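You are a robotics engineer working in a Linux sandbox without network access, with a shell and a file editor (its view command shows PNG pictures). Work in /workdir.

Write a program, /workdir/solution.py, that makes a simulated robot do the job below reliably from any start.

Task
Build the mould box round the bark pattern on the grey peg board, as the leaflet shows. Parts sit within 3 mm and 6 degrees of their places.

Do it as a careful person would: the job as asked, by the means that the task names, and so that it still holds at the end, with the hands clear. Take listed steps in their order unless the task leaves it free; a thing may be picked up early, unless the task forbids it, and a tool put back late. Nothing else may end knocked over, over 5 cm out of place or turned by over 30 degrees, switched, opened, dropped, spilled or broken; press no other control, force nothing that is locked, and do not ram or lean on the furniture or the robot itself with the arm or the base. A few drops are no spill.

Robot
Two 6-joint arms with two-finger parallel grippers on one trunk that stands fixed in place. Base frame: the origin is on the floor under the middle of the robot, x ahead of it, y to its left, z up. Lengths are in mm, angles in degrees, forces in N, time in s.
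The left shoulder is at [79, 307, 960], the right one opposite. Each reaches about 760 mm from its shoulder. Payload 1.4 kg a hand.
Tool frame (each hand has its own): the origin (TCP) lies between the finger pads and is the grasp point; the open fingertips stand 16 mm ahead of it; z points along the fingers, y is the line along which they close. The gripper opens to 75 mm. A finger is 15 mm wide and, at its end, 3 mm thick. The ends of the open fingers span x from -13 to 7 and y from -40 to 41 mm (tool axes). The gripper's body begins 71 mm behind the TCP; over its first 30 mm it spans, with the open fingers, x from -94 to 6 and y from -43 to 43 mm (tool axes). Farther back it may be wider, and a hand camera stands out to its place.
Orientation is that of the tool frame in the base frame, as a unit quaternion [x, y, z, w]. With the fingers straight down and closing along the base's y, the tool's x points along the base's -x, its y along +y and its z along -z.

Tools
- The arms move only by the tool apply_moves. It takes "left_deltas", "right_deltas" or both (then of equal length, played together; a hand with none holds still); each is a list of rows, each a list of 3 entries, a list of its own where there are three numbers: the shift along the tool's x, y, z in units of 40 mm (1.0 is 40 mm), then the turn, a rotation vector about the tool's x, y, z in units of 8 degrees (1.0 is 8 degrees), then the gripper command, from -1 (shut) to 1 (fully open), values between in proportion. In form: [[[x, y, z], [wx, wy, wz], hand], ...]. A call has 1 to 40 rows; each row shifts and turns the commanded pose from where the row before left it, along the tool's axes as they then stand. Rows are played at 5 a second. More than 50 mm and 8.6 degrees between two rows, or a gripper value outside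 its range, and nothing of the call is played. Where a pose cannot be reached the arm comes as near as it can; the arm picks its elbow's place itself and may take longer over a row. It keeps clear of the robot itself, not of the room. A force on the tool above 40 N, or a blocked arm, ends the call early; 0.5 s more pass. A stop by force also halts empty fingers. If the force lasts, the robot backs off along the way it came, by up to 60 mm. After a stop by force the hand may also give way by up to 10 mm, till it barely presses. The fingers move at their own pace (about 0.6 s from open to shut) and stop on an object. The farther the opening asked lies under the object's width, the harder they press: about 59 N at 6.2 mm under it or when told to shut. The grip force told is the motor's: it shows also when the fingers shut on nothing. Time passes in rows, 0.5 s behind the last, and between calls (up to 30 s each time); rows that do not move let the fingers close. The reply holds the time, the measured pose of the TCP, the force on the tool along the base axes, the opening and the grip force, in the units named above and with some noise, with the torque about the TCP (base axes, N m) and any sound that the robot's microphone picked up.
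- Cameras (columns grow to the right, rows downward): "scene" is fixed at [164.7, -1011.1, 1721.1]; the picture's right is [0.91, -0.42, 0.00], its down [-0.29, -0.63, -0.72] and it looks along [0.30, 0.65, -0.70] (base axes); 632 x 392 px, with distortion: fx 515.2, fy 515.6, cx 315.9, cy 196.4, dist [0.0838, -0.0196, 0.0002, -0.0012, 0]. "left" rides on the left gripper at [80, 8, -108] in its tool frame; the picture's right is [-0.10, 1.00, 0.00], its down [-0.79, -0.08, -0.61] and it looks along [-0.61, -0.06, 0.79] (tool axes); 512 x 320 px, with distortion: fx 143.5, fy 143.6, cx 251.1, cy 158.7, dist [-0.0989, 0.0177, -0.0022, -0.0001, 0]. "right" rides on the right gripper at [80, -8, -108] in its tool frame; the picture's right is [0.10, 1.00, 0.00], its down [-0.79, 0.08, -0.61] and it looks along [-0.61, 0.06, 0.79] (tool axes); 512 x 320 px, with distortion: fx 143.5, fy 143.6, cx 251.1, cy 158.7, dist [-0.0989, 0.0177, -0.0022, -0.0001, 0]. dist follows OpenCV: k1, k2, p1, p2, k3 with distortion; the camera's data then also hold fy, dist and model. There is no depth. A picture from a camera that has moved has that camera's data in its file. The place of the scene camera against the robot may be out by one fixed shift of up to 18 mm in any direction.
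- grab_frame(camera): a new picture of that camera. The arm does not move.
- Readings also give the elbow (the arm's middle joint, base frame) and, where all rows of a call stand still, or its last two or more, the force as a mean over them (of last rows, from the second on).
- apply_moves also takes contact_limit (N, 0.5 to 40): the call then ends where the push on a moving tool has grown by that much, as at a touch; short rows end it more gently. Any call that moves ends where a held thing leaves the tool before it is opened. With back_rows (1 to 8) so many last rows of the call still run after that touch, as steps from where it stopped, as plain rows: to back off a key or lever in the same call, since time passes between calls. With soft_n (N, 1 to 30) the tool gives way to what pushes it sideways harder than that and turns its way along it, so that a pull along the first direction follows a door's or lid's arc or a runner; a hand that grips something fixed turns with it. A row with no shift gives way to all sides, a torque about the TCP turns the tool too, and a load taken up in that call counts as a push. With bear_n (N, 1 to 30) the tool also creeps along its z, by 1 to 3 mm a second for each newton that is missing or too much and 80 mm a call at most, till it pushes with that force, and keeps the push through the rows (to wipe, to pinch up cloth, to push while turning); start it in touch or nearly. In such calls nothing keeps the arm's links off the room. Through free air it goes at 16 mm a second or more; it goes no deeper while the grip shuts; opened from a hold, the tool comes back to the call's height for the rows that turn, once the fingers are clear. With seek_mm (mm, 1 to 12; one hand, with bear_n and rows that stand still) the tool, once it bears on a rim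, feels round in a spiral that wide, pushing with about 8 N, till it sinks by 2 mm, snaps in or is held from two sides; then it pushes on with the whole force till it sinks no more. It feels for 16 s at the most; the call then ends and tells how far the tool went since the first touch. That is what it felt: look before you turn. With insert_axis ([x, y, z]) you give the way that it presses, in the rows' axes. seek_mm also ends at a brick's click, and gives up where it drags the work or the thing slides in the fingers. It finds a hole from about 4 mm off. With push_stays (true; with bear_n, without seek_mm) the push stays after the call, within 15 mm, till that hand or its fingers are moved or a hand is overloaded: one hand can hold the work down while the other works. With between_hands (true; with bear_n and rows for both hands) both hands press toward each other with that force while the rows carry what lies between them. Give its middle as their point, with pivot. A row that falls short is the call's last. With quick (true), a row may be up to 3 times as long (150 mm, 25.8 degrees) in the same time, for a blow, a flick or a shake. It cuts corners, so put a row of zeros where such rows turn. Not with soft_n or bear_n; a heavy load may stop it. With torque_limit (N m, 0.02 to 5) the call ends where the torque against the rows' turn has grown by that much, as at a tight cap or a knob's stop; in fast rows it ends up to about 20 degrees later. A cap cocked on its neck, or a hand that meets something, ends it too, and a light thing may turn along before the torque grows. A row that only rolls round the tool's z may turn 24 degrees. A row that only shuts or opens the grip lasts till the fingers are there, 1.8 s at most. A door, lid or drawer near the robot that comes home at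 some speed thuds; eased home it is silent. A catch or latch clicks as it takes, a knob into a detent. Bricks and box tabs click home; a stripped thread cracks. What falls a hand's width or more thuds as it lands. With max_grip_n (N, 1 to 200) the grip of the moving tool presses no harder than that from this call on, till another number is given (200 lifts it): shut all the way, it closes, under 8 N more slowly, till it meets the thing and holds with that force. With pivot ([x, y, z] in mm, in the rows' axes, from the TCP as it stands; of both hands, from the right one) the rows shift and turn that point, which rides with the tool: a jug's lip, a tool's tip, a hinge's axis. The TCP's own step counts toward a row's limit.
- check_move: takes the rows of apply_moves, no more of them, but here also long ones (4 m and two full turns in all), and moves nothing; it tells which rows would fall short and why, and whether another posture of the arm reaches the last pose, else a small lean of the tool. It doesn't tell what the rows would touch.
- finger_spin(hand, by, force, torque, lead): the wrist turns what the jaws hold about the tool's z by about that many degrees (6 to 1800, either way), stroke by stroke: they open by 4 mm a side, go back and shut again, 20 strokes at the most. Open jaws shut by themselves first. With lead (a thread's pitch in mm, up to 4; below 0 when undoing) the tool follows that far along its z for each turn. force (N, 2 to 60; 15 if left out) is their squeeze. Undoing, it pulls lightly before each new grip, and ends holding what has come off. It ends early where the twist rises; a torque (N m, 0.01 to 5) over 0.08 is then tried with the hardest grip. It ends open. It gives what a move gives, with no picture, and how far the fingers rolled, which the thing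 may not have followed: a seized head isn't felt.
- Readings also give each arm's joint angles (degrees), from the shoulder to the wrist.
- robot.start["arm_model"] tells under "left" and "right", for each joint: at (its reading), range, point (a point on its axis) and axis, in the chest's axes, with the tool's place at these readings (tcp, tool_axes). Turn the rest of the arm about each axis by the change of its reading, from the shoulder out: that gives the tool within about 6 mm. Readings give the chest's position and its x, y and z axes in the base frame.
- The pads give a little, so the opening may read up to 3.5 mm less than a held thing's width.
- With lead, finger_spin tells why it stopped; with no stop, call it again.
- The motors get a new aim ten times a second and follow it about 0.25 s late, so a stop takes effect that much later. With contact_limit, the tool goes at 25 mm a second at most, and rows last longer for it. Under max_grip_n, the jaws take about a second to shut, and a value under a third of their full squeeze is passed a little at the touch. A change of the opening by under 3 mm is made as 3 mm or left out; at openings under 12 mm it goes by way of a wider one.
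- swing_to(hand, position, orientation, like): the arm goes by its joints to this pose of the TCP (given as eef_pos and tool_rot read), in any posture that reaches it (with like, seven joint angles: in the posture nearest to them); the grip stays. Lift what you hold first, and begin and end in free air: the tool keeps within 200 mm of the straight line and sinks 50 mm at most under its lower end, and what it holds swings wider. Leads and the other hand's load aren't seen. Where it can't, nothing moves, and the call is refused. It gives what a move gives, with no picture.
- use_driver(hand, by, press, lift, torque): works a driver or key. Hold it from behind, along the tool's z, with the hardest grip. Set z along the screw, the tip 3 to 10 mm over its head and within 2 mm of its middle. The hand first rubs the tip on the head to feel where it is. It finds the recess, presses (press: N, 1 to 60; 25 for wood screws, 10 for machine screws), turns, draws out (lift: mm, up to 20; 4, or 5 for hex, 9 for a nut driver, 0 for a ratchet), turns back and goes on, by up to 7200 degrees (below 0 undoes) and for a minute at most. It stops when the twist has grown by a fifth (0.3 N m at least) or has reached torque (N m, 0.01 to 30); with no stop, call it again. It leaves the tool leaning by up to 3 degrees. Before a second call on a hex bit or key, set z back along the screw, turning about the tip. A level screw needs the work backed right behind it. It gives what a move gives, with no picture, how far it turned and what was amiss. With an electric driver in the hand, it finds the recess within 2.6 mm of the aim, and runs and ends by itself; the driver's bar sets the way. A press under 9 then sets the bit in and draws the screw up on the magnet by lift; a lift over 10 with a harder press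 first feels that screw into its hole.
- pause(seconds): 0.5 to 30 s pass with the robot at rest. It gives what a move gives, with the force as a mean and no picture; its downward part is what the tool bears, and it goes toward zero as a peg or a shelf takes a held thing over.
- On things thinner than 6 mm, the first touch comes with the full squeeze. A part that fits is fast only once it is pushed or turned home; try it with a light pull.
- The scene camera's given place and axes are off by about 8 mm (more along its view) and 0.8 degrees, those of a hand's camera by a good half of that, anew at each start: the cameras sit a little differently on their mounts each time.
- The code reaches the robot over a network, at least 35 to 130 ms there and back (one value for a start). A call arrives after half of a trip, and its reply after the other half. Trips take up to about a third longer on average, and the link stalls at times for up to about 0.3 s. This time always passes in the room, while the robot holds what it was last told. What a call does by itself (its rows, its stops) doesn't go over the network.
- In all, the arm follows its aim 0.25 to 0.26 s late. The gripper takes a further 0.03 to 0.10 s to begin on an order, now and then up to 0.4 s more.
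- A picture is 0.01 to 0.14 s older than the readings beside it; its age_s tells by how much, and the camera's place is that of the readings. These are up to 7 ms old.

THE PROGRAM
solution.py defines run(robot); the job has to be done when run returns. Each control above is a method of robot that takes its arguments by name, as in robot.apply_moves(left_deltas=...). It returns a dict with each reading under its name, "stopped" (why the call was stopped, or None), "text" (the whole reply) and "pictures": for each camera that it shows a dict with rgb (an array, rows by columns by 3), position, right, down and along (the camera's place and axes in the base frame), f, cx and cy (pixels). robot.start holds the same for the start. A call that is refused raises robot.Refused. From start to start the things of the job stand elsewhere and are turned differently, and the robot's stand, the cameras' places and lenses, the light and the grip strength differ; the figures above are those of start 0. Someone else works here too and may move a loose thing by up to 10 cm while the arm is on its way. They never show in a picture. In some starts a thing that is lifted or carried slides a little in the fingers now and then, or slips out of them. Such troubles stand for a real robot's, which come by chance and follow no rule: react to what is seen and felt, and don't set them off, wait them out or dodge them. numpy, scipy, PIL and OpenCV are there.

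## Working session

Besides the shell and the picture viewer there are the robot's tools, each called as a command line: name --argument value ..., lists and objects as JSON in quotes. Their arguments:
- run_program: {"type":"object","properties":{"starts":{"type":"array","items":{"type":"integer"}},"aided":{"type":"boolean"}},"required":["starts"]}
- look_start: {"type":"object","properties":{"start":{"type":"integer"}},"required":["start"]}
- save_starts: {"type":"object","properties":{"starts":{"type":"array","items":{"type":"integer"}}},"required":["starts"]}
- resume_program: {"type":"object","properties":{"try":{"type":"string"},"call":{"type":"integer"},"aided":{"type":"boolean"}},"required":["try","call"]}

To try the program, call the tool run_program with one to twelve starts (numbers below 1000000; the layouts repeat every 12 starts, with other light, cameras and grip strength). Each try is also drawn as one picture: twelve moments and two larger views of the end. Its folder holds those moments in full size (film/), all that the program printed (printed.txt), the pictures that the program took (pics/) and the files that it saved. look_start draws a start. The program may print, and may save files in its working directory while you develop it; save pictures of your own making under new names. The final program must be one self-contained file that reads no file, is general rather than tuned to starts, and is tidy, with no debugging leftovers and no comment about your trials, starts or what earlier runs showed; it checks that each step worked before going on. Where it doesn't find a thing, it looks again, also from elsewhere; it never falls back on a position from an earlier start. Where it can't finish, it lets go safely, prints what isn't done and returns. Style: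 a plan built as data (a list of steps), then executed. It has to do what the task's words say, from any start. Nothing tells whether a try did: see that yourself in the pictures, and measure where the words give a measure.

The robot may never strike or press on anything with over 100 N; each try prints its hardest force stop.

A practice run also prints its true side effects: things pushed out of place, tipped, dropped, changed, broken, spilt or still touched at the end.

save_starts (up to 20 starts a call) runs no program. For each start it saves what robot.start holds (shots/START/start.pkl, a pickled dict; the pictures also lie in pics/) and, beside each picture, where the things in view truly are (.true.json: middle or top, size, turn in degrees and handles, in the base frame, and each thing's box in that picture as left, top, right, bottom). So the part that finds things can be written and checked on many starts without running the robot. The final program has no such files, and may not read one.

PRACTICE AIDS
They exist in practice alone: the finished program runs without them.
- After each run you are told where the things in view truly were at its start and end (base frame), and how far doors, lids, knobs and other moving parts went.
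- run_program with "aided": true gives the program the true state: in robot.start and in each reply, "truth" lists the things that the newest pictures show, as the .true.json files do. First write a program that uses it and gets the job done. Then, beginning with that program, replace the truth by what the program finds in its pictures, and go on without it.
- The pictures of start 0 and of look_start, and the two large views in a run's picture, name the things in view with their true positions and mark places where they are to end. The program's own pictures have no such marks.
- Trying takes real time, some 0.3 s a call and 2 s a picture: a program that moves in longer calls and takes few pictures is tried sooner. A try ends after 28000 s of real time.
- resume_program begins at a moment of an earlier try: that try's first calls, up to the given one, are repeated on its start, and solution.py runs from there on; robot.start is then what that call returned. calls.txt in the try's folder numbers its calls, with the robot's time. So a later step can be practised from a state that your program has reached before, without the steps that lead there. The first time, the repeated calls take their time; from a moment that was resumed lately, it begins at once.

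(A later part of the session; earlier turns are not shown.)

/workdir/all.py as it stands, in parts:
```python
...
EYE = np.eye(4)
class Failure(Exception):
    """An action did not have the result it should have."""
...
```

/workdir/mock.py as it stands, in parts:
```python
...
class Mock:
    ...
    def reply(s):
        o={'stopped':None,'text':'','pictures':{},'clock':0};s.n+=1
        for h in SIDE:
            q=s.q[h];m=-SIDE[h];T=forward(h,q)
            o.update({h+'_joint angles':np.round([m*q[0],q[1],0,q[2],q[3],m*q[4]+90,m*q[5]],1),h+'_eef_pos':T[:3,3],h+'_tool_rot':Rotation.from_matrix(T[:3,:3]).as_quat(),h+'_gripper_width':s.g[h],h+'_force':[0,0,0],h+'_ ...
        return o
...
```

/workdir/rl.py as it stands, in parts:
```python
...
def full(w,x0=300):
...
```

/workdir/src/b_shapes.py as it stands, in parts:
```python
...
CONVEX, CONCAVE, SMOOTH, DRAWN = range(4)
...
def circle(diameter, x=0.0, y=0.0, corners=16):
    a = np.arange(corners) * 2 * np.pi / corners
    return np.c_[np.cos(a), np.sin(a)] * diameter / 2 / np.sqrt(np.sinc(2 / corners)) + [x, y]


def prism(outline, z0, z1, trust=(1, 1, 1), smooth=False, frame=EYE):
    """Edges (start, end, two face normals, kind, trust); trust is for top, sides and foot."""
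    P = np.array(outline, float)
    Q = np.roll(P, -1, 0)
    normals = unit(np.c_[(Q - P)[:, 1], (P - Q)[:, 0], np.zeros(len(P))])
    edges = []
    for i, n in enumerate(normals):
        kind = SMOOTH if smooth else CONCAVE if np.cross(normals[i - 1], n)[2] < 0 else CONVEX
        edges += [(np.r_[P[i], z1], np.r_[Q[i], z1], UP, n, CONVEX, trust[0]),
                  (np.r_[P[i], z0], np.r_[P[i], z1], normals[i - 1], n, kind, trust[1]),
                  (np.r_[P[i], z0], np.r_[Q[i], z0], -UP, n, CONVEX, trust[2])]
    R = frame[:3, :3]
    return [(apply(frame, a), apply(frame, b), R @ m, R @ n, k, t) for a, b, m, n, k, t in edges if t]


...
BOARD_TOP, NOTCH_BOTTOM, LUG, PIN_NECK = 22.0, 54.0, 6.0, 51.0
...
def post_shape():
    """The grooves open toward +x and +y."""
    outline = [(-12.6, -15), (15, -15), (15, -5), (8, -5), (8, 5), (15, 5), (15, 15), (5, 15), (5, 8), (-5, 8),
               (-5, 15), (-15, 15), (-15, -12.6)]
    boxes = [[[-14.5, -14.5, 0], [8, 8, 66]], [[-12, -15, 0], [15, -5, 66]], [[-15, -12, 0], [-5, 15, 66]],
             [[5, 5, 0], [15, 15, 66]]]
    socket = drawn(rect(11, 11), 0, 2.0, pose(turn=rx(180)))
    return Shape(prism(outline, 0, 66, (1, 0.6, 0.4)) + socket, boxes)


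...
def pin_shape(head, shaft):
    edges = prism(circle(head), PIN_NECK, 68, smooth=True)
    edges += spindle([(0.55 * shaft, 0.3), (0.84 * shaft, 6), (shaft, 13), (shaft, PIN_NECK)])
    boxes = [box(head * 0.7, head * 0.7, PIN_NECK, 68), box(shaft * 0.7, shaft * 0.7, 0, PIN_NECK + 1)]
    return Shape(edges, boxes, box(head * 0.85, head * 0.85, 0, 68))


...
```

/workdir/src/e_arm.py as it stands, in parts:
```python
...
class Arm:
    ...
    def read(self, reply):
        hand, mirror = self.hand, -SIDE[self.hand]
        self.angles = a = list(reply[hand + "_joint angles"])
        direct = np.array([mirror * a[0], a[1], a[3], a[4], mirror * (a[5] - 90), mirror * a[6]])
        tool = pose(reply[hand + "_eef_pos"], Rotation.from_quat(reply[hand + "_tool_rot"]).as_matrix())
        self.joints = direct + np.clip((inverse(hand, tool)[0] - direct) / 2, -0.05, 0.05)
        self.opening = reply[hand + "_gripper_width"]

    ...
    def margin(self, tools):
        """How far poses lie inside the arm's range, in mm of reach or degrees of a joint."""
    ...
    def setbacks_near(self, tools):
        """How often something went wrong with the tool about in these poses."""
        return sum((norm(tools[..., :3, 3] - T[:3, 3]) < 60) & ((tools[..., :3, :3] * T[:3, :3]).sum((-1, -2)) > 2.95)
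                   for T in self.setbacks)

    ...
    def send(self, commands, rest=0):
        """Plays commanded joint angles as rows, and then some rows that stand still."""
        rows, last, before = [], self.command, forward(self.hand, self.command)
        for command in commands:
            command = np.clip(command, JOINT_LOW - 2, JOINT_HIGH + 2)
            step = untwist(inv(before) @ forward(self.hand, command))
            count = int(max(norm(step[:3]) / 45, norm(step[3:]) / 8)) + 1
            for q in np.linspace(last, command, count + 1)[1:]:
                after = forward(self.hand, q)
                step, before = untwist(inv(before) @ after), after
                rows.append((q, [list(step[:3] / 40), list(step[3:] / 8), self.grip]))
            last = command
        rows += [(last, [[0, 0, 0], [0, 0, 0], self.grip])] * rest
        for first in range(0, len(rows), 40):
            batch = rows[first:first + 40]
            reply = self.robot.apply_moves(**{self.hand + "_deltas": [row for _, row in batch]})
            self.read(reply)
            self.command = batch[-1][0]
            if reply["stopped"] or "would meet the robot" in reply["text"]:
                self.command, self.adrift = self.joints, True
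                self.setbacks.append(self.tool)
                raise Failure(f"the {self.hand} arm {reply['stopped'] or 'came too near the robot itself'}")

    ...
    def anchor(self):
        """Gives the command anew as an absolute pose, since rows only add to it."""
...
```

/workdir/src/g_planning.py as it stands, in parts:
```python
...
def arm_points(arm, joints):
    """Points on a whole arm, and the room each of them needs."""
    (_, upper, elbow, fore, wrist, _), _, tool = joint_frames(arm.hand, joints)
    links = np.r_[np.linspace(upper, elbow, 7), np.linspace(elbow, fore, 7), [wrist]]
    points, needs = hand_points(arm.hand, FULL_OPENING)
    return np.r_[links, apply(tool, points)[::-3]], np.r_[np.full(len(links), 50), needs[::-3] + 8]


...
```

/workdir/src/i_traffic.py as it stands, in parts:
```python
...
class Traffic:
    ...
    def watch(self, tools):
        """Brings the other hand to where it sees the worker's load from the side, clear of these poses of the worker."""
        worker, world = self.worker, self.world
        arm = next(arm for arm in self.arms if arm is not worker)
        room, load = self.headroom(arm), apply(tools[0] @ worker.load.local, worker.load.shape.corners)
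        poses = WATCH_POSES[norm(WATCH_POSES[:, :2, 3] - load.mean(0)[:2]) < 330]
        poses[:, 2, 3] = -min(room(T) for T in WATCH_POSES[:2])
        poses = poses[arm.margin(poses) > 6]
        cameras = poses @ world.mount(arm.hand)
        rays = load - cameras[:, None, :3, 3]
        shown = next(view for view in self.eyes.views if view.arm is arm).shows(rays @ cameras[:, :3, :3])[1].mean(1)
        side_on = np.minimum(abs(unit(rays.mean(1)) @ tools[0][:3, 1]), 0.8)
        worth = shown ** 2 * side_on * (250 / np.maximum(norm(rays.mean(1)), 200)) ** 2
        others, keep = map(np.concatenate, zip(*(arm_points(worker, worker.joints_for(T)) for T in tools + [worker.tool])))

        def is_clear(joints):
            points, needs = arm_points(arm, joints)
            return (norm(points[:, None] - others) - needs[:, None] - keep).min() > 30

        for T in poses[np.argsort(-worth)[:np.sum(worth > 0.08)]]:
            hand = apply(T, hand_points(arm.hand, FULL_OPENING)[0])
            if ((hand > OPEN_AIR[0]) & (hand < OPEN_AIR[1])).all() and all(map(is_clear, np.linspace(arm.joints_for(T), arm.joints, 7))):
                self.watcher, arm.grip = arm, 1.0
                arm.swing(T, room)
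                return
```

```bash
cd /workdir && cat src/j_job.py; cat x/dbg.py; cat ev.sh
```

```text
# -------------------------------------------------------------------------- building

# For each kind of part: what it sits on, and its poses there.
SEATS = {
    "pattern": ("board", [pose([0, 0, BOARD_TOP])]),
    "post": ("board", [pose([*peg, BOARD_TOP], rz(90 * k)) for k, peg in enumerate(PEGS)]),
    "notched wall": ("board", [pose([x, 0, BOARD_TOP], rz(90)) for x in (-70, 70)]),
    "long wall": ("board", [pose([0, y, BOARD_TOP]) for y in (-50, 50)]),
    "bridge": ("board", [pose([0, 0, BOARD_TOP + NOTCH_BOTTOM - LUG])]),
    "sprue pin": ("bridge", [pose([SPRUE_HOLE, 0, 21 - PIN_NECK])]),
    "vent pin": ("bridge", [pose([VENT_HOLE, 0, 21 - PIN_NECK])]),
}
# Where the hands look over the table from: x, y, z, yaw and pitch.
SURVEY = {"right": [(320, -130, 950, 10, 0), (390, -40, 950, 75, 15), (500, -130, 940, -15, 22), (580, -290, 940, 10, 28),
                    (380, -280, 950, 50, 0), (320, -480, 950, -10, 0), (500, -490, 940, -35, 22), (410, -230, 940, -70, 15)],
          "left": [(330, 110, 950, -10, 0), (390, 30, 950, -85, 15), (520, 80, 940, -10, 28), (540, 230, 950, -10, 24),
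                   (350, 250, 960, -30, 0), (410, 160, 950, 50, 15)]}
AIMS = [(0, 0)] * 3 + [(1, 0), (-1, 0), (0, 1), (0, -1), (1.5, 1.5), (-1.5, -1.5), (1.5, -1.5), (-1.5, 1.5)]
SLIDE_PRESS = 14
SQUEEZE = np.diag(np.square([0, 0.3, 0, 0.4, 0, 0.4]))


class Stuck(Exception):
    """There is no way to go on."""


def differs(A, B, shift, turn):
    change = untwist(inv(A) @ B)
    return norm(change[:3]) > shift or norm(change[3:]) > turn


class Builder:
    """The plan's actions.  Each returns True if it has nothing left to do, and else makes one move."""

    def __init__(self, robot):
        self.world = World()
        for kind, looks in LOOKS.items():
            for _ in range(looks.count):
                self.world.add(kind)
        self.arms = [Arm(robot, self.world, hand) for hand in SIDE]
        self.eyes = Eyes(robot, self.world, self.arms)
        self.finder, self.traffic, self.board = Finder(self.eyes), Traffic(self.eyes), self.world.things[0]
        self.calibrated, self.given_up = [], set()
        self.held, self.jammed, self.inspected = None, False, False
        self.berth, self.drags = EYE, 0

    def planner(self):
        return Planner(self.eyes)

    # ---- looking

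    def tour(self, stops, *focus):
        """Takes a picture at each stop; gives the views, and what each of them shows."""
        views, seen = [], []
        for arm, goal in stops:
            self.traffic.travel(arm, goal)
            seen.append(self.eyes.look([arm], *focus))
            views.append(self.eyes.views[-1])
        return views, seen

    def stops_round(self, thing):
        point = apply(self.world.pose(thing), thing.shape.middle)
        arm = self.held.arm if self.held else min(self.arms, key=lambda arm: norm(point - shoulder(arm.hand)))
        yaws = heading(point - shoulder(arm.hand)) + np.array([-65, 0, 65])
        places = [np.clip(point - 80 * rz(yaw)[:, 0], [250, -520, 890], [590, 250, 890]) for yaw in yaws]
        return [(arm, pose(place, downward(yaw, 8))) for place, yaw in zip(places, yaws)]

    def stops_over_table(self, shift):
        return [(arm, pose(np.add(stop[:3], shift), downward(*stop[3:]))) for arm in self.arms for stop in SURVEY[arm.hand]]

    def missing(self):
        return [thing for thing in self.world.things if thing.lost and thing not in self.given_up]

    def find(self):
        """Looks for what is missing: round where it was, then all over the table, then from other places."""
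        if not self.missing():
            return True
        known, views = [thing for thing in self.missing() if thing.votes is not None], []
        rounds = [[stop for thing in known for stop in self.stops_round(thing)],
                  self.stops_over_table((0, 0, 0)), self.stops_over_table((-35, 40, -25))]
        for stops in filter(len, rounds):
            views += self.tour(stops)[0]
            for arm in self.arms:
                if arm not in self.calibrated and self.finder.calibrate([view for view in views if view.arm is arm], self.board):
                    self.calibrated.append(arm)
                    self.finder.refine([view for view in views if view.arm in self.calibrated], self.board)
            for kind in LOOKS if len(self.calibrated) == len(self.arms) else ():
                hints = [self.world.pose(thing) for thing in known if thing.kind == kind and thing.lost]
                seats = self.open_seats(kind) if hints and kind in SEATS else []
                self.finder.find(views, kind, hints + seats, fallen=bool(hints) or stops is rounds[-1])
            if not self.missing():
                return False
        self.given_up.update(self.missing())

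    def expect(self, *things):
        """Looks with the working hand, and with the watching one; fails unless the things are about where they should be."""
        seen = self.eyes.look(self.traffic.on_duty, self.board, *things)
        for thing in things:
            if thing.lost or seen.get(thing) is False:
                thing.lost = not thing.held
                raise Failure(f"the {thing.kind} is not where it was")

    def inspect(self):
        """Looks at the box from three sides; a part that does not show in its seat has to be found again."""
        if self.inspected:
            return True
        parts = [thing for thing in self.world.of_kind(*SEATS) if thing.kind != "pattern"]  # the box hides the pattern
        looks = self.tour(self.stops_round(self.board), self.board, *parts)[1]
        self.inspected = True
        for thing in parts:
            verdicts = [seen.get(thing) for seen in looks]
            unseen = verdicts.count(False) > 1 and True not in verdicts
            if unseen or not self.sits(thing, self.world.pose(thing.parent) @ thing.seat):
                thing.seat, thing.lost = None, True

    # ---- taking and leaving

    def approach(self, move, spare):
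        """Brings the fingers to their place at a thing, looking twice on the way."""
        arm, thing, world = move.arm, move.thing, self.world
        planned = world.pose(thing) @ move.grasp

        def tool(height):
            goal = world.pose(thing) @ move.grasp
            if differs(planned, goal, 15, 10) and "pin" not in thing.kind or differs(planned, goal, 15, 45):
                raise Failure(f"the {thing.kind} does not lie as it seemed to")
            return raised(goal, height)

        self.traffic.clear_for(arm)
        arm.grip = grip_for(move.width + spare)
        self.traffic.travel(arm, planned)
        self.expect(thing)
        arm.line(arm.eased(tool(38)))
        self.expect(thing)
        arm.line(tool(2), step=10)
        arm.settle(tool(0), within=0.9, upward=0.7)

    def grasp(self, move):
        arm, thing = move.arm, move.thing
        self.approach(move, ROOM_TO_TAKE)
        arm.open_to(0)
        if not move.width - 4.5 < arm.opening < move.width + 2:
            arm.open_to(move.width + ROOM_TO_TAKE)
            thing.lost = True
            arm.setbacks.append(arm.tool)
            raise Failure(f"the fingers did not close on the {thing.kind}")

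    def pick(self, move):
        """Takes a thing up; the pads centre it and line it up, the rest stays as it stood."""
        arm, thing = move.arm, move.thing
        self.grasp(move)
        off = untwist(self.world.relative(thing, arm)[0] @ move.grasp) * [1, 0, 1, 0, 1, 0]
        local = twist(off) @ inv(move.grasp)
        self.world.put(thing, arm.tool @ local, seen_from(local, in_hand(1.0, 0.9) + SQUEEZE), arm)
        arm.load, self.held, self.jammed = thing, move, False
        arm.line(raised(arm.tool, 30), step=6)
        self.expect(thing)

    def release(self, T, parent=None):
        """Lets go of the held thing, which comes to rest at T."""
        arm, thing = self.held.arm, self.held.thing
        arm.relax()
        arm.open_to(arm.opening + ROOM_TO_LEAVE)
        arm.load, self.held, self.inspected = None, None, False
        self.world.put(thing, T, [1, 1, 2, 1, 1, 1.5], parent)
        arm.line(arm.eased(raised(arm.tool, 40)), step=8)
        self.expect(thing)

    def insert(self, base, seat):
        """Lowers the held part into a seat of the base; where it meets the rim, it looks and aims anew."""
        arm, thing, world = self.held.arm, self.held.thing, self.world
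        mouth, planned = PARTS[thing.kind].depth, inv(thing.local)

        def tool(height, aside=(0, 0)):
            return world.pose(base) @ shifted(seat, [*aside, height]) @ inv(thing.local)

        def check():
            self.expect(self.board, base, thing)
            if differs(planned, inv(thing.local), 4, 4 if "pin" not in thing.kind else 8):
                raise Failure(f"the {thing.kind} has slid in the fingers")

        def sinks_to(height, aside):
            arm.line(tool(height, aside), step=4, learn=False)
            return (inv(seat) @ world.relative(thing, base)[0])[2, 3] < max(height + 6, 3.5 if mouth < 30 else 8)

        self.traffic.travel(arm, tool(mouth + 10))
        self.traffic.watch([tool(mouth + 7), tool(0)])
        check()
        for aside in AIMS:
            arm.line(tool(mouth + 7, aside), step=8)
            check()
            arm.line(tool(mouth + 4, aside), step=8)
            arm.settle(tool(mouth + 4, aside), thing.local[:3, 3])
            went_in = all(sinks_to(height, aside) for height in [mouth - d for d in (11, 26) if d < mouth] + [-9])
            world.loosen(self.board, on_table(0.4, 0.2))
            world.loosen(thing, self.eyes.slack(thing, 0.5))
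            if went_in:
                return self.release(world.pose(base) @ seat, base)
            self.eyes.look(self.traffic.on_duty, thing, self.board)
            arm.relax()
        self.jammed = True
        arm.setbacks.append(arm.tool)
        raise Failure(f"the {thing.kind} does not go in")

    def set_down(self, target):
        """Lowers the held thing till the table bears it; from higher up if it is not seen where it should hang."""
        arm, thing = self.held.arm, self.held.thing
        planned = inv(thing.local)
        self.traffic.travel(arm, target @ planned)
        self.traffic.watch([raised(target @ planned, 40), target @ planned])
        self.eyes.look(self.traffic.on_duty, thing)
        if differs(planned, inv(thing.local), 4, 8):
            raise Failure(f"the {thing.kind} has slid in the fingers")
        goal, clear = target @ inv(thing.local), 45 if thing.misses else 5
        arm.line(raised(goal, clear + 1), step=10)
        arm.settle(raised(goal, clear), thing.local[:3, 3], within=1.0)
        for height in range(clear - 11, -30, -10):
            arm.line(raised(goal, height), step=3, learn=False)
            if arm.tool[2, 3] > goal[2, 3] + height + 3.5:
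                break
        self.release(shifted(target, (self.world.pose(thing) - target)[:3, 3] * [1, 1, 0]))

    def recover(self):
        """After a failure: finds out whether the held thing is still in the fingers."""
        for arm in self.arms:
            if arm.adrift:
                arm.anchor()
        if self.held:
            arm, thing = self.held.arm, self.held.thing
            arm.send([], rest=3)
            if arm.opening < self.held.width - 4.5:
                self.world.put(thing, self.world.pose(thing), np.ones(6))
                arm.load, self.held, thing.lost = None, None, True
                self.traffic.rise(arm)
                arm.open_to(FULL_OPENING)

    # ---- bringing the board within reach

    def draw_near(self):
        """Draws the board to a berth if the hands cannot reach its seats, and first clears the way for it."""
        now = self.world.pose(self.board)
        if not self.held and not self.drags and differs(self.berth, now, 12, 6):
            wanted = [(kind, self.open_seats(kind)) for kind, (base, _) in SEATS.items() if base == "board"]
            self.berth, self.drags = self.planner().berth(self.board, wanted), 7
        if self.drags > 1 and differs(self.berth, now, 4, 2):
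            self.drags -= 1
            planner = self.planner()
            points, barring = planner.swept(self.board, self.berth)
            barring = [thing for thing in barring if thing in planner.loose_parts()]
            if self.held or barring:
                return self.carry_out(planner.onward(self.held, [], False) if self.held else planner.clear_away(barring, points))
            if (move := planner.handle(self.board, self.berth)) is not NO_MOVE:
                return self.drag(move)
        if self.drags:
            self.berth, self.drags = now, 0
        return True

    def drag(self, move):
        """Draws the board over the table by a peg, a short way at a time."""
        arm, board, world = move.arm, self.board, self.world
        self.grasp(move)
        try:
            for _ in range(12):
                now, before = world.pose(board), arm.tool
                if not differs(move.target, now, 2, 1):
                    break
                rest = untwist(inv(now) @ move.target)
                part = min(1, 14 / norm([*rest[:2], 1.5 * rest[5]]))
                arm.line(between(now, move.target, part) @ move.grasp, step=4, learn=False)
                T = arm.tool @ inv(before) @ now
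                world.put(board, pose([*T[:2, 3], world.table], rz(heading(T[:3, 0]))), on_table(2.5, 2))
                self.expect(board)
        finally:
            arm.relax()
            arm.open_to(move.width + ROOM_TO_TAKE)
            world.loosen(board, on_table(1.5, 1))
        self.traffic.rise(arm)
        self.expect(board)

    def slide(self, move):
        """Draws a flat part over the table with the fingertips on its top."""
        arm, thing = move.arm, move.thing
        self.approach(move, 0)
        now = self.world.pose(thing)
        path = [raised(now @ move.grasp, -depth) for depth in np.linspace(0, SLIDE_PRESS, 5)]
        path += [raised(between(now, move.target, part) @ move.grasp, -SLIDE_PRESS) for part in np.linspace(0, 1, 30)]
        path += [raised(path[-1], height) for height in (0, 8, 16, 30, SLIDE_PRESS + 30)]
        self.world.put(thing, move.target, on_table(5, 5))
        arm.follow(arm.joints_for(np.array(path)), learn=False)
        self.expect(thing)

    # ---- mounting

    def open_seats(self, kind):
        base, seats = SEATS[kind]
        taken = [thing.seat[:3, 3] for thing in self.world.of_kind(kind) if thing.seat is not None]
        return [self.world.pose(self.world.of_kind(base)[0]) @ seat for seat in seats
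                if not any(norm(seat[:2, 3] - other[:2]) < 5 for other in taken)]

    def sits(self, thing, seat):
        middle, T = pose(thing.shape.middle), self.world.pose(thing)
        off = untwist(inv(seat @ middle) @ T @ middle)
        return norm(off[:3]) < 3.5 and norm(off[3:5]) < 5 and abs(off[5]) < 4 + PARTS[thing.kind].play[5]

    def mount(self, kind):
        """Brings the parts of a kind into their seats, in any order."""
        world, part = self.world, PARTS[kind]
        base = world.of_kind(SEATS[kind][0])[0]
        loose = [thing for thing in world.of_kind(kind) if thing.seat is None and thing.stands]
        for thing, seat in product(loose, self.open_seats(kind)):
            T = min(seat @ part.same, key=lambda T: norm(untwist(inv(T) @ world.pose(thing))[3:]))
            if self.sits(thing, T):
                world.put(thing, world.pose(thing), [1, 1, 1.5, 0.7, 0.7, 1.2], base)
                world.fasten(thing, inv(world.pose(base)) @ T, part.play)
        loose, seats = [thing for thing in loose if thing.seat is None], self.open_seats(kind)
        if not seats:
            return True
        if not base.stands or not loose and not self.held:
            raise Stuck(f"a {kind if base.stands else base.kind} cannot be found")
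        planner = self.planner()
        if self.held:
            sure = not self.jammed and self.held.thing.misses < 3 and self.held.thing.kind == kind
            return self.carry_out(planner.onward(self.held, self.open_seats(self.held.thing.kind), sure), base)
        above_board = self.board.shape.bulk[None] + [[0, 0, 0], [0, 0, 99]]
        strays = [thing for thing in loose if distance(world.pose(thing)[None, :3, 3], world.pose(self.board), above_board) < 0]
        move = planner.next_move(strays or loose, seats)
        if move is NO_MOVE and (slide := planner.slide(loose[0])) is not NO_MOVE:
            return self.slide(slide)
        self.carry_out(planner.make_way(strays or loose, seats) if move is NO_MOVE else move, base)

    def carry_out(self, move, base=None):
        if move is NO_MOVE:
            raise Stuck("no hand has a way to go on")
        seat = inv(self.world.pose(base)) @ move.target
        if not self.held:
            self.pick(move)
        if move.seats:
            self.insert(base, seat)
        else:
            self.set_down(move.target)

    def finish(self):
        """Sets down what is still held, and takes the hands away."""
        for _ in range(3):
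            try:
                self.recover()
                if self.held:
                    move = self.planner().onward(self.held, [], False)
                    if move is not NO_MOVE:
                        self.set_down(move.target)
                return self.traffic.clear_for(None)
            except Failure as failure:
                print(failure)


# -------------------------------------------------------------------------- the plan


@dataclass
class Step:
    name: str
    action: object
    arguments: tuple = ()


PLAN = [
    Step("find the board and the parts", Builder.find),
    Step("have the board within reach", Builder.draw_near),
    Step("set the bark pattern on its pins", Builder.mount, ("pattern",)),
    Step("set the four posts on their pegs", Builder.mount, ("post",)),
    Step("slide the notched walls into the grooves", Builder.mount, ("notched wall",)),
    Step("slide the long walls into the grooves", Builder.mount, ("long wall",)),
    Step("lay the bridge in the notches", Builder.mount, ("bridge",)),
    Step("put the sprue pin in the red hole", Builder.mount, ("sprue pin",)),
    Step("put the vent pin in the yellow hole", Builder.mount, ("vent pin",)),
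    Step("check the box from three sides", Builder.inspect),
]
MOST_MOVES = 90


def execute(plan, builder):
    """Always works on the first step that is not done, so a step that comes undone is taken up again."""
    left, failed = plan, False
    for _ in range(MOST_MOVES):
        try:
            if failed:
                builder.recover()
            left, failed = plan, False
            while left[0].action(builder, *left[0].arguments):
                left = left[1:]
                if not left:
                    return left
        except Failure as failure:
            print(f"Trying again: {failure}.")
            failed = True
        except Stuck as reason:
            print(f"Stopping: {reason}.")
            break
    return left


def run(robot):
    builder = Builder(robot)
    for arm in builder.arms:
        arm.swing(PARK[arm.hand])
    left = execute(PLAN, builder)
    builder.finish()
    print("Not done: " + "; ".join(step.name for step in left) + "." if left else "The mould box is built.")


# ======== development only
import pickle,time,traceback
np.set_printoptions(precision=1,suppress=True,linewidth=170)
KIND={'peg board':'board','corner post':'post','long mould wall':'long wall','notched mould wall':'notched wall','bark pattern':'pattern','wooden bridge':'bridge','sprue pin':'sprue pin','vent pin':'vent pin','pin block':'pin block','wall rack':'rack'}
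class Tap:
    def __init__(s,r): s.r=r;s.start=r.start;s.Refused=r.Refused;s.n=0;s.pics=[];s.truth=None;s.last=None;s.clock=0
    def __getattr__(s,name):
        def f(**k):
            try: o=getattr(s.r,name)(**k);s.n+=1
            except s.Refused as e: log('   REFUSED',name,str(e)[:200]);raise
            if name=='grab_frame': s.truth=o.get('truth');s.pics.append((o['pictures'][k['camera']],s.truth,s.n))
            else:
                s.last=o;s.clock=o.get('clock',0)
                x=[l for l in o['text'].split('\n') if 'sound' in l or 'heard' in l or 'click' in l or 'thud' in l or 'short' in l]
                if x or o['stopped']: log('   !!',o['stopped'],x)
            return o
        return f
TAP=None;LOGF=open('debug.txt','w');PICS=[];T0=time.time()
def log(*a): print('[%d %ds]'%(TAP.n,TAP.clock),*a,file=LOGF,flush=True)
_print=print
def print(*a,**k):
    if not k: log('PRINT',*a)
    _print(*a,**k)
def wrap(cls,name,before=None,after=None):
    f=getattr(cls,name)
    def g(s,*a,**k):
        if before: before(s,*a,**k)
        r=f(s,*a,**k)
        if after: after(s,r,*a,**k)
        return r
    setattr(cls,name,g)
def short(t): return t.kind.replace(' wall','W').replace(' pin','')+str(t.slot.start//6-18)
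def show(T): return '%s yaw %.0f tilt %.0f'%(T[:3,3],heading(T[:3,0]),angle_between(T[:3,2],UP))
FITS={}
def _keep(thing,fits,slack):
    for v,r in fits.items(): FITS[v,thing]=(r.support,slack,len(r.points),r.points.uv.astype(np.float16),r.weights>0.3)
wrap(Eyes,'fits',after=lambda s,r,views,thing,move=EYE,slack=0.0:not slack and _keep(thing,r,0))
wrap(Eyes,'accept',after=lambda s,r,thing,fits,slack=0.0:r and _keep(thing,fits,slack))
def _photo(s,views,arms):
    FITS.clear()
    for v,(pic,truth,n) in zip(views,TAP.pics[-len(views):]):
        p=dict(pic);p['rgb']=cv2.imencode('.png',p['rgb'])[1];v.index=len(PICS)
        PICS.append(dict(h=v.arm.hand,pic=p,joints=v.joints,lag=v.lag,opening=v.opening,truth=truth,call=n,load=v.arm.load and v.arm.load.kind,hands=v.hands))
    TAP.pics.clear()
wrap(Eyes,'photograph',after=_photo)
def _look(s,r,arms,*a,**k):
    w=s.world;vs=s.views[-len(arms):]
    for v in vs:
        e=PICS[v.index];e['fits']=[(t.kind,)+f for (u,t),f in FITS.items() if u is v];e['world']=[(t.kind,w.relative(t,v)[0],t.lost) for t in w.things];e['camera']=w.pose(v);e['table']=w.table;e['mount']=w.mount(v.arm.hand)
    def one(t,ok):
        F=[FITS.get((v,t)) for v in vs];sl=max([f[1] for f in F if f]+[0])
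        if any(F) and (ok is False or sl or t in a and len(a)<5 or t.held): return '%s%s:%s%s '%({True:'',False:'*',None:'?'}[ok],short(t),','.join('%.2f'%f[0] if f else '-' for f in F),'/s%d'%sl if sl else '')
        return ''
    L=[t for t in w.things if t.held];tail=''
    T=[t for v in vs for t in PICS[v.index]['truth'] or []]
    if L and T:
        c=[t for t in T if KIND.get(t['name'])==L[0].kind];b=[t for t in T if t['name']=='peg board']
        if c and b:
            t=min(c,key=lambda t:norm(np.array(t['centre'])-w.pose(L[0])[:3,3]));B=pose([*b[0]['centre'][:2],740],rz(b[0]['yaw']));E=w.relative(L[0],w.of_kind('board')[0])[0]
            if abs(wrapped(b[0]['yaw']-heading(w.pose(w.things[0])[:3,0])))>90: B=B@pose(turn=rz(180))
            tail='err %s tilt %.0f/%.0f'%(apply(E,L[0].shape.middle)-apply(inv(B),t['centre']),angle_between(E[:3,2],UP),t['tilt'])
    log('  pic',vs[0].index,vs[0].arm.hand[0],''.join(one(t,ok) for t,ok in r.items()),('inhand %s'%untwist(L[0].local@GRASP[0])) if L else '',tail)
wrap(Eyes,'look',after=_look)
GRASP=[EYE]
def pitch(tl): return np.degrees(np.arctan2(-tl[2,0],-tl[2,2]))
def _pick(s,m):
    G=m.grasp;GRASP[0]=G
    log('PICK',short(m.thing),m.arm.hand,show(s.world.pose(m.thing)),'pitch %.0f>%.0f'%(pitch(s.world.pose(m.thing)@G),pitch(m.target@G)),'tcp',G[:3,3],'cost %.1f'%m.cost,'->',show(m.target),'seat' if m.seats else 'stage')
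wrap(Builder,'approach',before=lambda s,m,spare:_pick(s,m))
wrap(Builder,'slide',after=lambda s,r,m:log('  SLID',show(s.world.pose(m.thing)),[(x['centre'],x['yaw'],x['tilt']) for x in TAP.truth or [] if KIND.get(x['name'])==m.thing.kind]))
wrap(Planner,'berth',after=lambda s,r,b,w:log('BERTH',show(s.world.pose(b)),'->',show(r)))
wrap(Planner,'onward',after=lambda s,m,*a:log('ONWARD',m.cost,m.target is not None and show(m.target),m.seats))
wrap(Builder,'grasp',after=lambda s,r,m:log('  hold',m.arm.opening,untwist(s.world.relative(m.thing,m.arm)[0]@m.grasp)))
wrap(Builder,'expect',after=lambda s,r,*t:s.drags and log('    board',show(s.world.pose(s.board)),'tool',show(s.traffic.worker.tool),[(x['centre'],x['yaw'],x['tilt']) for x in TAP.truth or [] if x['name']=='peg board']))
def _settle(s,r,goal,point=(0,0,0),**k): log('  settled',apply(s.tool,point)-apply(goal,point),'rot',untwist(inv(goal)@s.tool)[3:],'STRAINED' if s.strained else '')
wrap(Arm,'settle',after=_settle)
wrap(Arm,'swing',after=lambda s,r,*a:s.strained and log('  SWING STRAINED',s.lag))
wrap(Traffic,'watch',after=lambda s,r,tools:log('  watch',s.watcher and (s.watcher.tool[:3,3],'%.0f'%norm((s.watcher.tool@camera_mount(s.watcher.hand)-tools[0])[:3,3]))))
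def _fasten(s,t,seat,play): log('  SEATED',short(t),untwist(inv(seat)@s.relative(t,t.parent)[0]))
wrap(World,'fasten',before=_fasten)
def _line(s,r,goal,**k):
    if k.get('learn') is False: log('  pressed',s.tool[:3,3]-goal[:3,3],'lag',s.lag,'F',TAP.last[s.hand+'_force'],'open',s.opening)
wrap(Arm,'line',after=_line)
def _cands(s,r,views,thing,size,poses,lift,*a):
    if len(PICS)>14: log('   cands',thing.kind,np.array(size),lift,' | '.join('%.2f %.2f %s'%(c.score,c.merit,show(c.pose)) for c in sorted(r,key=lambda c:-c.rank)[:2]))
wrap(Finder,'candidates',after=_cands)
def _adopt(s,r,views,t,T):
    log('ADOPT',short(t),show(s.world.pose(t)))
    if len(PICS)>14:
        c=[x for e in PICS[-3:] for x in e['truth'] or [] if KIND.get(x['name'])==t.kind]
        if c: log('      truth',{k:v for k,v in min(c,key=lambda x:norm(np.array(x['centre'])-T[:3,3])).items() if k in('centre','yaw','tilt')},'est centre',apply(s.world.pose(t),t.shape.middle))
wrap(Finder,'adopt',after=_adopt)
def _vote(s,r,t,f):
    if t.votes[1:].max()>0.3 or not t.votes.any(): log('   votes',short(t),t.votes)
wrap(Eyes,'vote',after=_vote)
_run=run
def run(robot):
    global TAP
    TAP=Tap(robot)
    try: _run(TAP)
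    except Exception: print(traceback.format_exc()[-900:])
    log('END real %.0f'%(time.time()-T0),len(PICS),'pics');pickle.dump(PICS,open('pics.pkl','wb'))
#!/bin/bash
# events of a run
grep -n "PICK\|SLID\|SEATED\|PRINT\|ONWARD\|votes\|STRAIN\|REFUSED\|!!\|BERTH\|cands\|ADOPT\| truth " runs/$1*/debug.txt | awk -F'[[ ]' '$2>50 || /BERTH|PICK/' | cut -c1-${2:-175}
```

```bash
cd /workdir && ls runs | tail -8; grep -h "!!" runs/02[0-3]*/debug.txt | cut -c1-330 | sed 's/^\[[0-9]* [0-9]*s\]//' | sed 's/[0-9.]\+/N/g' | sort | uniq -c | sort -rn | head -20; grep -n "!!" runs/023_start54*/debug.txt | cut -c1-400 | head
```

```text
022_start4
022_start42
022_start45
022_start48
023_start38
023_start42
023_start50
023_start54
      7     !! None ['right hand out of reach, approached as far as the arm can: row N (row N: the arm would meet the other arm; short by N mm and N degrees)']
      2     !! stopped in row N (right hand): the held thing left the tool; the commanded pose is now the measured one []
      2     !! stopped in row N (left hand): the force on the tool passed its limit at N N (the readings are from after the stop); the commanded pose is now the measured one []
      1     !! stopped in row N (right hand): the arm was blocked; the commanded pose is now the measured one []
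      1     !! None ['right hand out of reach, approached as far as the arm can: row N (row N: the arm is stretched; short by N mm and N degrees)']
      1     !! None ["right hand out of reach, approached as far as the arm can: row N (row N: the arm can't take that pose from this posture; short by N mm and N degrees)"]
203:[344 442s]    !! None ['right hand out of reach, approached as far as the arm can: row 3 (row 3: the arm would meet the other arm; short by 6.0 mm and 0.0 degrees)']
205:[348 445s]    !! None ['right hand out of reach, approached as far as the arm can: row 1 (row 1: the arm would meet the other arm; short by 6.0 mm and 0.0 degrees)']
207:[349 445s]    !! None ['right hand out of reach, approached as far as the arm can: row 1 (row 1: the arm would meet the other arm; short by 4.0 mm and 0.0 degrees)']
210:[353 451s]    !! None ['right hand out of reach, approached as far as the arm can: row 2 (row 2: the arm is stretched; short by 34.0 mm and 2.0 degrees)']
211:[354 452s]    !! None ['right hand out of reach, approached as far as the arm can: row 5 (row 5: the arm would meet the other arm; short by 8.0 mm and 0.0 degrees)']
213:[358 455s]    !! None ['right hand out of reach, approached as far as the arm can: row 1 (row 1: the arm would meet the other arm; short by 5.0 mm and 1.0 degrees)']
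215:[359 456s]    !! None ['right hand out of reach, approached as far as the arm can: row 1 (row 1: the arm would meet the other arm; short by 31.0 mm and 3.0 degrees)']
218:[363 461s]    !! None ["right hand out of reach, approached as far as the arm can: row 3 (row 3: the arm can't take that pose from this posture; short by 25.0 mm and 6.0 degrees)"]
221:[369 476s]    !! stopped in row 23 (right hand): the arm was blocked; the commanded pose is now the measured one []
```

```bash
cd /workdir && cat rl.py; cat show.py | head -50; cat slk.py | head -40
```

```text
"""planning on random layouts: rl.py first last | rl.py r N.. (real layouts)"""
from plan_test import *
def random_world(seed):
    rng=np.random.default_rng(seed);w=World();U=rng.uniform;ty=U(-22,8)
    def add(k,T): w.add(k);w.put(w.things[-1],T,[1]*6)
    def place(k,f,reach=720):
        for _ in range(3000):
            x,y,yaw=f();T=pose([x,y,740],rz(yaw));sh=SHAPES[k]
            P=apply(T,sh.skin)*[1,1,0]+[0,0,748]
            if min(norm((T[:3,3]-shoulder(h))[:2]) for h in SIDE)>reach or P[:,0].min()<250: continue
            if all(distance(P,w.pose(b),b.shape.bulk[None]+[[0,0,-30],[0,0,0]]).min()>19 and distance(apply(w.pose(b),b.shape.skin)*[1,1,0]+[0,0,748],T,sh.bulk[None]).min()>19 for b in w.things): add(k,T);return T
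        raise Failure()
    def rack():
        a=U(-22,3);r=U(495,535);return 60+r*np.cos(a*DEG),300+r*np.sin(a*DEG),90+ty+U(-15,10)
    R=place('rack',rack)
    place('board',lambda:(U(350,630),U(-180,40),ty+90*rng.integers(2)+U(-15,25)))
    for k,x in zip(['notched wall','long wall']*2,(-75,-25,25,75)): add(k,R@pose([x,0,6],rz(90)))
    K=place('pin block',lambda:(U(380,545),U(-450,-120),-90+U(-30,20)));add('vent pin',K@pose([30,0,5]))
    place('pattern',lambda:(U(340,545),U(-100,350),U(0,180)),490)
    place('bridge',lambda:(U(280,670),U(-480,0),90*rng.integers(2)+ty+U(-10,15)),650)
    for _ in range(4): place('post',lambda:(U(260,760),U(-530,0),U(0,360)))
    place('sprue pin',lambda:(U(320,700),U(-520,-20),0),660)
    w.end=max(apply(w.pose(t),t.shape.corners)[:,1].max() for t in w.things)+max(8,U(-10,60))
    return w
class FakeEyes:
    def __init__(s,w,arms,x0): s.world,s.arms,s.x0=w,arms,x0
    def bare(s,P): return (P[:,0]>s.x0)&(P[:,1]<s.world.end)
    def table_end(s): return s.world.end
ENDS=[276,284,482,328,458,328,378,432,282,282,296,274]
def full(w,x0=300):
    arms=[PArm(w,h) for h in SIDE];B=w.of_kind('board')[0];out=[];pl=lambda:Planner(FakeEyes(w,arms,x0))
    pit=lambda tl:np.degrees(np.arctan2(-tl[2,0],-tl[2,2]))
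    T=w.pose(B);b=pl().berth(B,[(k,[T@x for x in sts]) for k,(bs,sts) in SEATS.items() if bs=='board']);ok=True
    if differs(T,b,4,2):
        for _ in range(5):
            p=pl();P,bar=p.swept(B,b)
            if not bar: break
            m=p.clear_away(bar,P[::9])
            if m is NO_MOVE: out.append('CLEARFAIL');ok=False;break
            out.append('~%s/%.0f'%(m.thing.kind[:3],m.cost));w.put(m.thing,m.target,[1]*6)
        m=pl().handle(B,b);out.append('drag(%.0f,%.0f,%.0f)/%.0f'%(*(b-T)[:2,3],untwist(inv(T)@b)[5],m.cost));ok&=m is not NO_MOVE
        w.put(B,b,[1]*6)
    for kind,(bs,sts) in SEATS.items():
        base=w.of_kind(bs)[0];seats=[w.pose(base)@x for x in sts]
        for n in range(4*len(seats)+3):
            p=pl();things=[t for t in w.of_kind(kind) if t.parent is None]
            if not things or not seats: break
            m=p.next_move(things,seats);pre=''
            if m is NO_MOVE and (m:=p.slide(things[0])) is not NO_MOVE: pre='=';out.append('(%.0f,%.0f,%.0f)'%(*(m.target-w.pose(m.thing))[:2,3],untwist(inv(w.pose(m.thing))@m.target)[5]))
            if m is NO_MOVE: m=p.make_way(things,seats);pre='~'
            if m is not NO_MOVE and m.thing.kind=='post' and m.width>35: pre='^'
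            if m is NO_MOVE:
                f=p.without(p.loose_parts())
                out.append('%s FAIL(%s|%s)'%(kind,[len(f.takes(t)) for t in things],[len(f.leaves(things[0],s)) for s in seats]));ok=False
                for t,x in zip(things,seats): w.put(t,x,[1]*6,base);t.seat=t.local
                break
            out.append('%s%s%s%s%.0f/%.0f'%(pre,m.thing.kind[:1+2*len(pre)],m.arm.hand[0].upper(),'' if m.seats else '*%.0f>'%pit(w.pose(m.thing)@m.grasp),pit(m.target@m.grasp),m.cost))
            w.put(m.thing,m.target,[1]*6,base if m.seats else None)
            if m.seats: m.thing.seat=m.thing.local
            seats=[x for x in seats if not m.seats or norm(apply(x,m.thing.shape.middle)-apply(m.target,m.thing.shape.middle))>5]
        else: ok=False;out.append('LOOP')
    return ok,out
def world_for(a):
    if a[0]=='r': w=tw(int(a[1:]));w.end=ENDS[int(a[1:])];return w
    for k in range(9):
        try: return random_world(int(a)+1000*k)
        except Failure: pass
if __name__=='__main__':
    for a in sys.argv[1:]:
        t0=time.time();w=world_for(a);T=w.pose(w.of_kind('board')[0]);ok,out=full(w)
        print(a,'ok' if ok else 'BAD','(%.0f,%.0f,%.0f)'%(*T[:2,3],heading(T[:3,0])),' '.join(out),'%.0fs'%(time.time()-t0),flush=True)
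"""show.py RUN i[:kind[:n]] ... : pictures of a run with the logged fits"""
from dev import *
def load(run):
    d=sorted(glob.glob(f'/workdir/runs/{run}*'),key=len)[0]
    P=pickle.load(open(d+'/pics.pkl','rb'))
    for e in P:
        if e['pic']['rgb'].ndim<3: e['pic']['rgb']=cv2.imdecode(e['pic']['rgb'],1)
    return P
def mkview(e):
    a=FakeArm(e['h']);a.joints,a.lag,a.opening,a.load=e['joints'],e['lag'],e['opening'],None
    return View(e['pic'],a)
def zoom(e,c,w,size=480,dots=True,gam=.8,model=False):
    k=size/w;M=np.array([[k,0,size/2-k*c[0]],[0,k,size/2-k*c[1]]]);im=cv2.warpAffine(e['pic']['rgb'][...,::-1].astype(np.float32),M,(size,size),flags=cv2.INTER_CUBIC)
    im=np.ascontiguousarray((255*np.clip(im/max(np.percentile(im,99.5),1),0,1)**gam).astype(np.uint8))
    if dots:
        for f in e.get('fits',[]):
            for u,ok in zip(f[4].astype(float),f[5]): cv2.circle(im,tuple(int(round(a)) for a in M@[*u,1]),1 if k>3 else 0,(0,255,0) if ok else (255,0,255),-1)
    return im
def full(e,k=1.25):
    im=cv2.resize(e['pic']['rgb'][...,::-1],None,fx=k,fy=k,interpolation=cv2.INTER_CUBIC).astype(np.float32)
    im=np.ascontiguousarray((255*np.clip(im/max(np.percentile(im,99.5),1),0,1)**.8).astype(np.uint8))
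    for f in e.get('fits',[]):
        for u,ok in zip(f[4].astype(float),f[5]): cv2.circle(im,tuple(int(round(a)) for a in (u+.5)*k-.5),0,(0,255,0) if ok else (255,0,255),-1)
    return im
if __name__=='__main__':
    P=load(sys.argv[1]);ims=[]
    for a in sys.argv[2:]:
        a=a.split(':');e=P[int(a[0])]
        if len(a)==1: ims.append(lab(full(e),a[0]));continue
        if a[1][0].isdigit():
            x,y,w=map(float,a[1].split(','));ims+=[lab(zoom(e,(x,y),w,420,d),a[0]) for d in ((0,1) if len(a)==2 else (int(a[2]),))];continue
        fs=[f for f in e['fits'] if f[0].startswith(a[1])];fs.sort(key=lambda f:-f[3]);f=fs[int(a[2]) if len(a)>2 else 0];uv=f[4].astype(float)
        ims+=[lab(zoom(e,(uv.min(0)+uv.max(0))/2,(uv.max(0)-uv.min(0)).max()+24,420,d),'%s %.2f'%(a[0],f[1])) for d in (0,1)]
    mont(ims,2 if max(i.shape[1] for i in ims)>500 else 4 if len(ims)>3 else len(ims))
from show import *
import re
def view_of(e,wood):
    v=mkview(e);v.mask_hand(e['mount'])
    uv,seen=v.shows(apply(inv(e['camera']),TABLE_GRID+e['table']*UP))
    c=v.rgb[uv[seen,1].astype(int),uv[seen,0].astype(int)].astype(float);r,g,b=c.T;c=c[(r>1.05*g)&(g>1.12*b)&(g>.74*r)]
    if len(c)>100: l=c.sum(1);wood[e['h']]=np.median(c[l>=np.percentile(l,40)],0)
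    v.balance(wood[e['h']]);v.hands=e['hands'];return v
def cases(run,step=1):
    P=load(run);wood={};lines={int(m[1]):l for l in open(glob.glob(f'runs/{run}')[0]+'/debug.txt') if (m:=re.search(r'pic (\d+) ',l))}
    for i,e in enumerate(P):
        if 'world' not in e: continue
        v=view_of(e,wood)
        if i<14 or i%step or re.search(r'/s(9|20)|\*board',lines[i]): continue
        for m in re.finditer(r' ([*?]?)([a-zA-Z ]+?)(\d+):([0-9.]+)',lines[i].split(e['h'])[1]):
            k=int(m[3])
            if m[1]=='*' or k==0: continue
            kind,T,lost=e['world'][k];held='inhand' in lines[i] and (e['load']==kind or e['load'] is None)
            tool=inv(e['mount']) if e['load'] else (e['hands'][0][0])
            held=held and norm((inv(tool)@T@pose(SHAPES[kind].middle))[:3,3])<70
            if 'wall' in kind and e['load']==kind: continue
            yield i,e,v,k,kind,T,held,tool
if __name__=='__main__':
    rng=np.random.default_rng(int(sys.argv[1]));out=[]
    for run in sys.argv[2:]:
        for i,e,v,k,kind,T,held,tool in cases(run):
            sh=SHAPES[kind];bl=v.hands+[(X,SHAPES[kk].boxes) for j,(kk,X,l) in enumerate(e['world']) if j!=k and not l]
            sight=Sight(v,bl,v.free_between if held and e['load'] else None)
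            W=e['camera']@T
            def slack(a):
                if held: return seen_from(inv(tool)@T,in_hand(a,min(a,12)))
                size=norm(sh.high[:2]-sh.low[:2]);return seen_from(pose(turn=W[:3,:3]),on_table(a,min(a,12)*min(1.2,70/size)))
            base=np.diag(np.square([.7,.7,.6,.4,.4,.5]))
            for moved in (0,rng.choice([3,5,8,14])):
                d=rng.multivariate_normal(np.zeros(6),base*.5+slack(moved)*(moved>0));E=T@twist(d);rec=[]
                dist=lambda A,B:(norm(apply(inv(A)@B,sh.corners if 'pin' not in kind else [[0,0,0],[0,0,68.]])-(sh.corners if 'pin' not in kind else [[0,0,0],[0,0,68.]]))).mean()
                t0=time.time()
                for a in (0,3,9,20):
                    S=base+slack(a)*(a>0);f=fit_pose(sight,sh,E,S)
                    if f is None: rec.append(None);continue
```

```bash
cd /workdir && cp -r src src_bak6 && python3 - <<'EOF'
import re
def sub(f,a,b,n=1):
    s=open(f).read();assert s.count(a)>=1,(f,a);assert n!=1 or s.count(a)==1,(f,a,s.count(a));open(f,'w').write(s.replace(a,b))
# 1 shortfalls
sub('src/e_arm.py','''            if reply["stopped"] or "would meet the robot" in reply["text"]:''','''            if reply["stopped"] or "out of reach" in reply["text"]:''')
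sub('src/e_arm.py','''                raise Failure(f"the {self.hand} arm {reply['stopped'] or 'came too near the robot itself'}")''','''                raise Failure(f"the {self.hand} arm {reply['stopped'] or 'fell short'}")''')
sub('src/g_planning.py','np.full(len(links), 50)','np.full(len(links), 62)')
sub('src/i_traffic.py','poses = poses[arm.margin(poses) > 6]','poses = poses[(arm.margin(poses) > 6) & (arm.setbacks_near(poses) == 0)]')
sub('src/j_job.py','''        for arm in self.arms:
            if arm.adrift:
                arm.anchor()
''','''        for arm in self.arms:
            if arm.adrift:
                arm.anchor()
                if watcher := self.traffic.watcher:
                    watcher.setbacks.append(watcher.tool)
''')
# 2 post
sub('src/b_shapes.py','''def prism(outline, z0, z1, trust=(1, 1, 1), smooth=False, frame=EYE):
    """Edges (start, end, two face normals, kind, trust); trust is for top, sides and foot."""''','''def prism(outline, z0, z1, trust=(1, 1, 1), smooth=(), frame=EYE):
    """Edges (start, end, two face normals, kind, trust); trust is for top, sides and foot.

    The corners that are listed as smooth count only where they are part of the silhouette.
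    """''')
sub('src/b_shapes.py','kind = SMOOTH if smooth else','kind = SMOOTH if i in smooth else')
sub('src/b_shapes.py','prism(circle(head), PIN_NECK, 68, smooth=True)','prism(circle(head), PIN_NECK, 68, smooth=range(16))')
sub('src/b_shapes.py','prism(outline, 0, 66, (1, 0.6, 0.4))','prism(outline, 0, 66, (1, 0.6, 0.4), smooth=(0, 1, 6, 11, 12))')
EOF
grep -rh "out of reach" runs/01[5-9]*/debug.txt runs/02*/debug.txt | sed 's/^\[[0-9]* [0-9]*s\]//' | sed 's/[0-9.]\+/N/g' | sort | uniq -c | cut -c1-220; cat dev.py | head -30; ls runs | tail -40 | tr '\n' ' '
```

```text
      1     !! None ["right hand out of reach, approached as far as the arm can: row N (row N: the arm can't take that pose from this posture; short by N mm and N degrees)"]
      6     !! None ["right hand out of reach, approached as far as the arm can: row N (row N: the arm would meet the robot's body; short by N mm and N degrees)"]
      1     !! None ['right hand out of reach, approached as far as the arm can: row N (row N: the arm is stretched; short by N mm and N degrees)']
      7     !! None ['right hand out of reach, approached as far as the arm can: row N (row N: the arm would meet the other arm; short by N mm and N degrees)']
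import sys,glob,pickle,time,json
exec(compile(''.join(open(f).read() for f in sorted(glob.glob('/workdir/src/*.py'))),'/workdir/all.py','exec'));open('/workdir/all.py','w').write(''.join(open(f).read() for f in sorted(glob.glob('/workdir/src/*.py'))))
from mont import mont,lab
np.set_printoptions(precision=2,suppress=True,linewidth=170)
KIND={'peg board':'board','corner post':'post','long mould wall':'long wall','notched mould wall':'notched wall','bark pattern':'pattern','wooden bridge':'bridge','sprue pin':'sprue pin','vent pin':'vent pin','pin block':'pin block','wall rack':'rack'}
def canon(h,j):
    m=-SIDE[h];return np.array([m*j[0],j[1],j[3],j[4],m*(j[5]-90),m*j[6]])
class FakeArm:
    def __init__(s,h):s.hand=h
    def set(s,r,cmd=None):
        h=s.hand;s.joints=0.5*canon(h,r[h+'_joint angles'])+0.5*inverse(h,pose(r[h+'_eef_pos'],Rotation.from_quat(r[h+'_tool_rot']).as_matrix()))[0]
        s.lag=np.zeros(6) if cmd is None else inverse(h,pose(*cmd))[0]-s.joints;s.opening=r[h+'_gripper_width'];return s
def truth_pose(t): return pose([t['centre'][0],t['centre'][1],t['foot_top_z'][0]],rz(t['yaw']))
def crop(view,fits,size=450,pad=14,gam=0.8):
    uv=np.concatenate([f.points.uv for f in fits]);c=(uv.min(0)+uv.max(0))/2;w=(uv.max(0)-uv.min(0)).max()+pad;k=size/w
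    M=np.array([[k,0,size/2-k*c[0]],[0,k,size/2-k*c[1]]]);im=cv2.warpAffine(view.rgb[...,::-1],M,(size,size),flags=cv2.INTER_CUBIC)
    im=np.ascontiguousarray((255*np.clip(im/max(np.percentile(im,99.5),1),0,1)**gam).astype(np.uint8))
    for f in fits:
        for u,w in zip(f.points.uv,f.weights): cv2.circle(im,tuple(int(round(a)) for a in M@[*u,1]),1 if k>3 else 0,(0,255,0) if w>0.3 else (255,0,255),-1)
    return im
def truths(L):
    out={}
    for e in L:
        for t in e['truth'] or []:
            if t['name'] in KIND: out.setdefault((t['name'],tuple(np.round(np.array(t['centre'])/15))),t)
    return list(out.values())
def table_wood(w,v):
    g=np.stack(np.meshgrid(np.arange(380,700,8.),np.arange(-480,250,8.),[0.]),-1).reshape(-1,3)
    P=apply(w.relative(None,v)[0],g);uv,ok=v.shows(P)
    c=sample(v.rgb,uv[ok][None])[0];wt=1/norm(P[ok])**2
015_start25 015_start26 015_start27 015_start28 015_start29 015_start30 015_start31 015_start32 015_start33 015_start34 015_start35 016_start10 017_start0 017_start13 017_start15 017_start17 017_start2 017_start6 017_start7 017_start9 018_start2 019_start37 019_start39 019_start41 019_start43 019_start44 019_start46 019_start47 020_start1 021_start4 022_start16 022_start38 022_start4 022_start42 022_start45 022_start48 023_start38 023_start42 023_start50 023_start54 
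```

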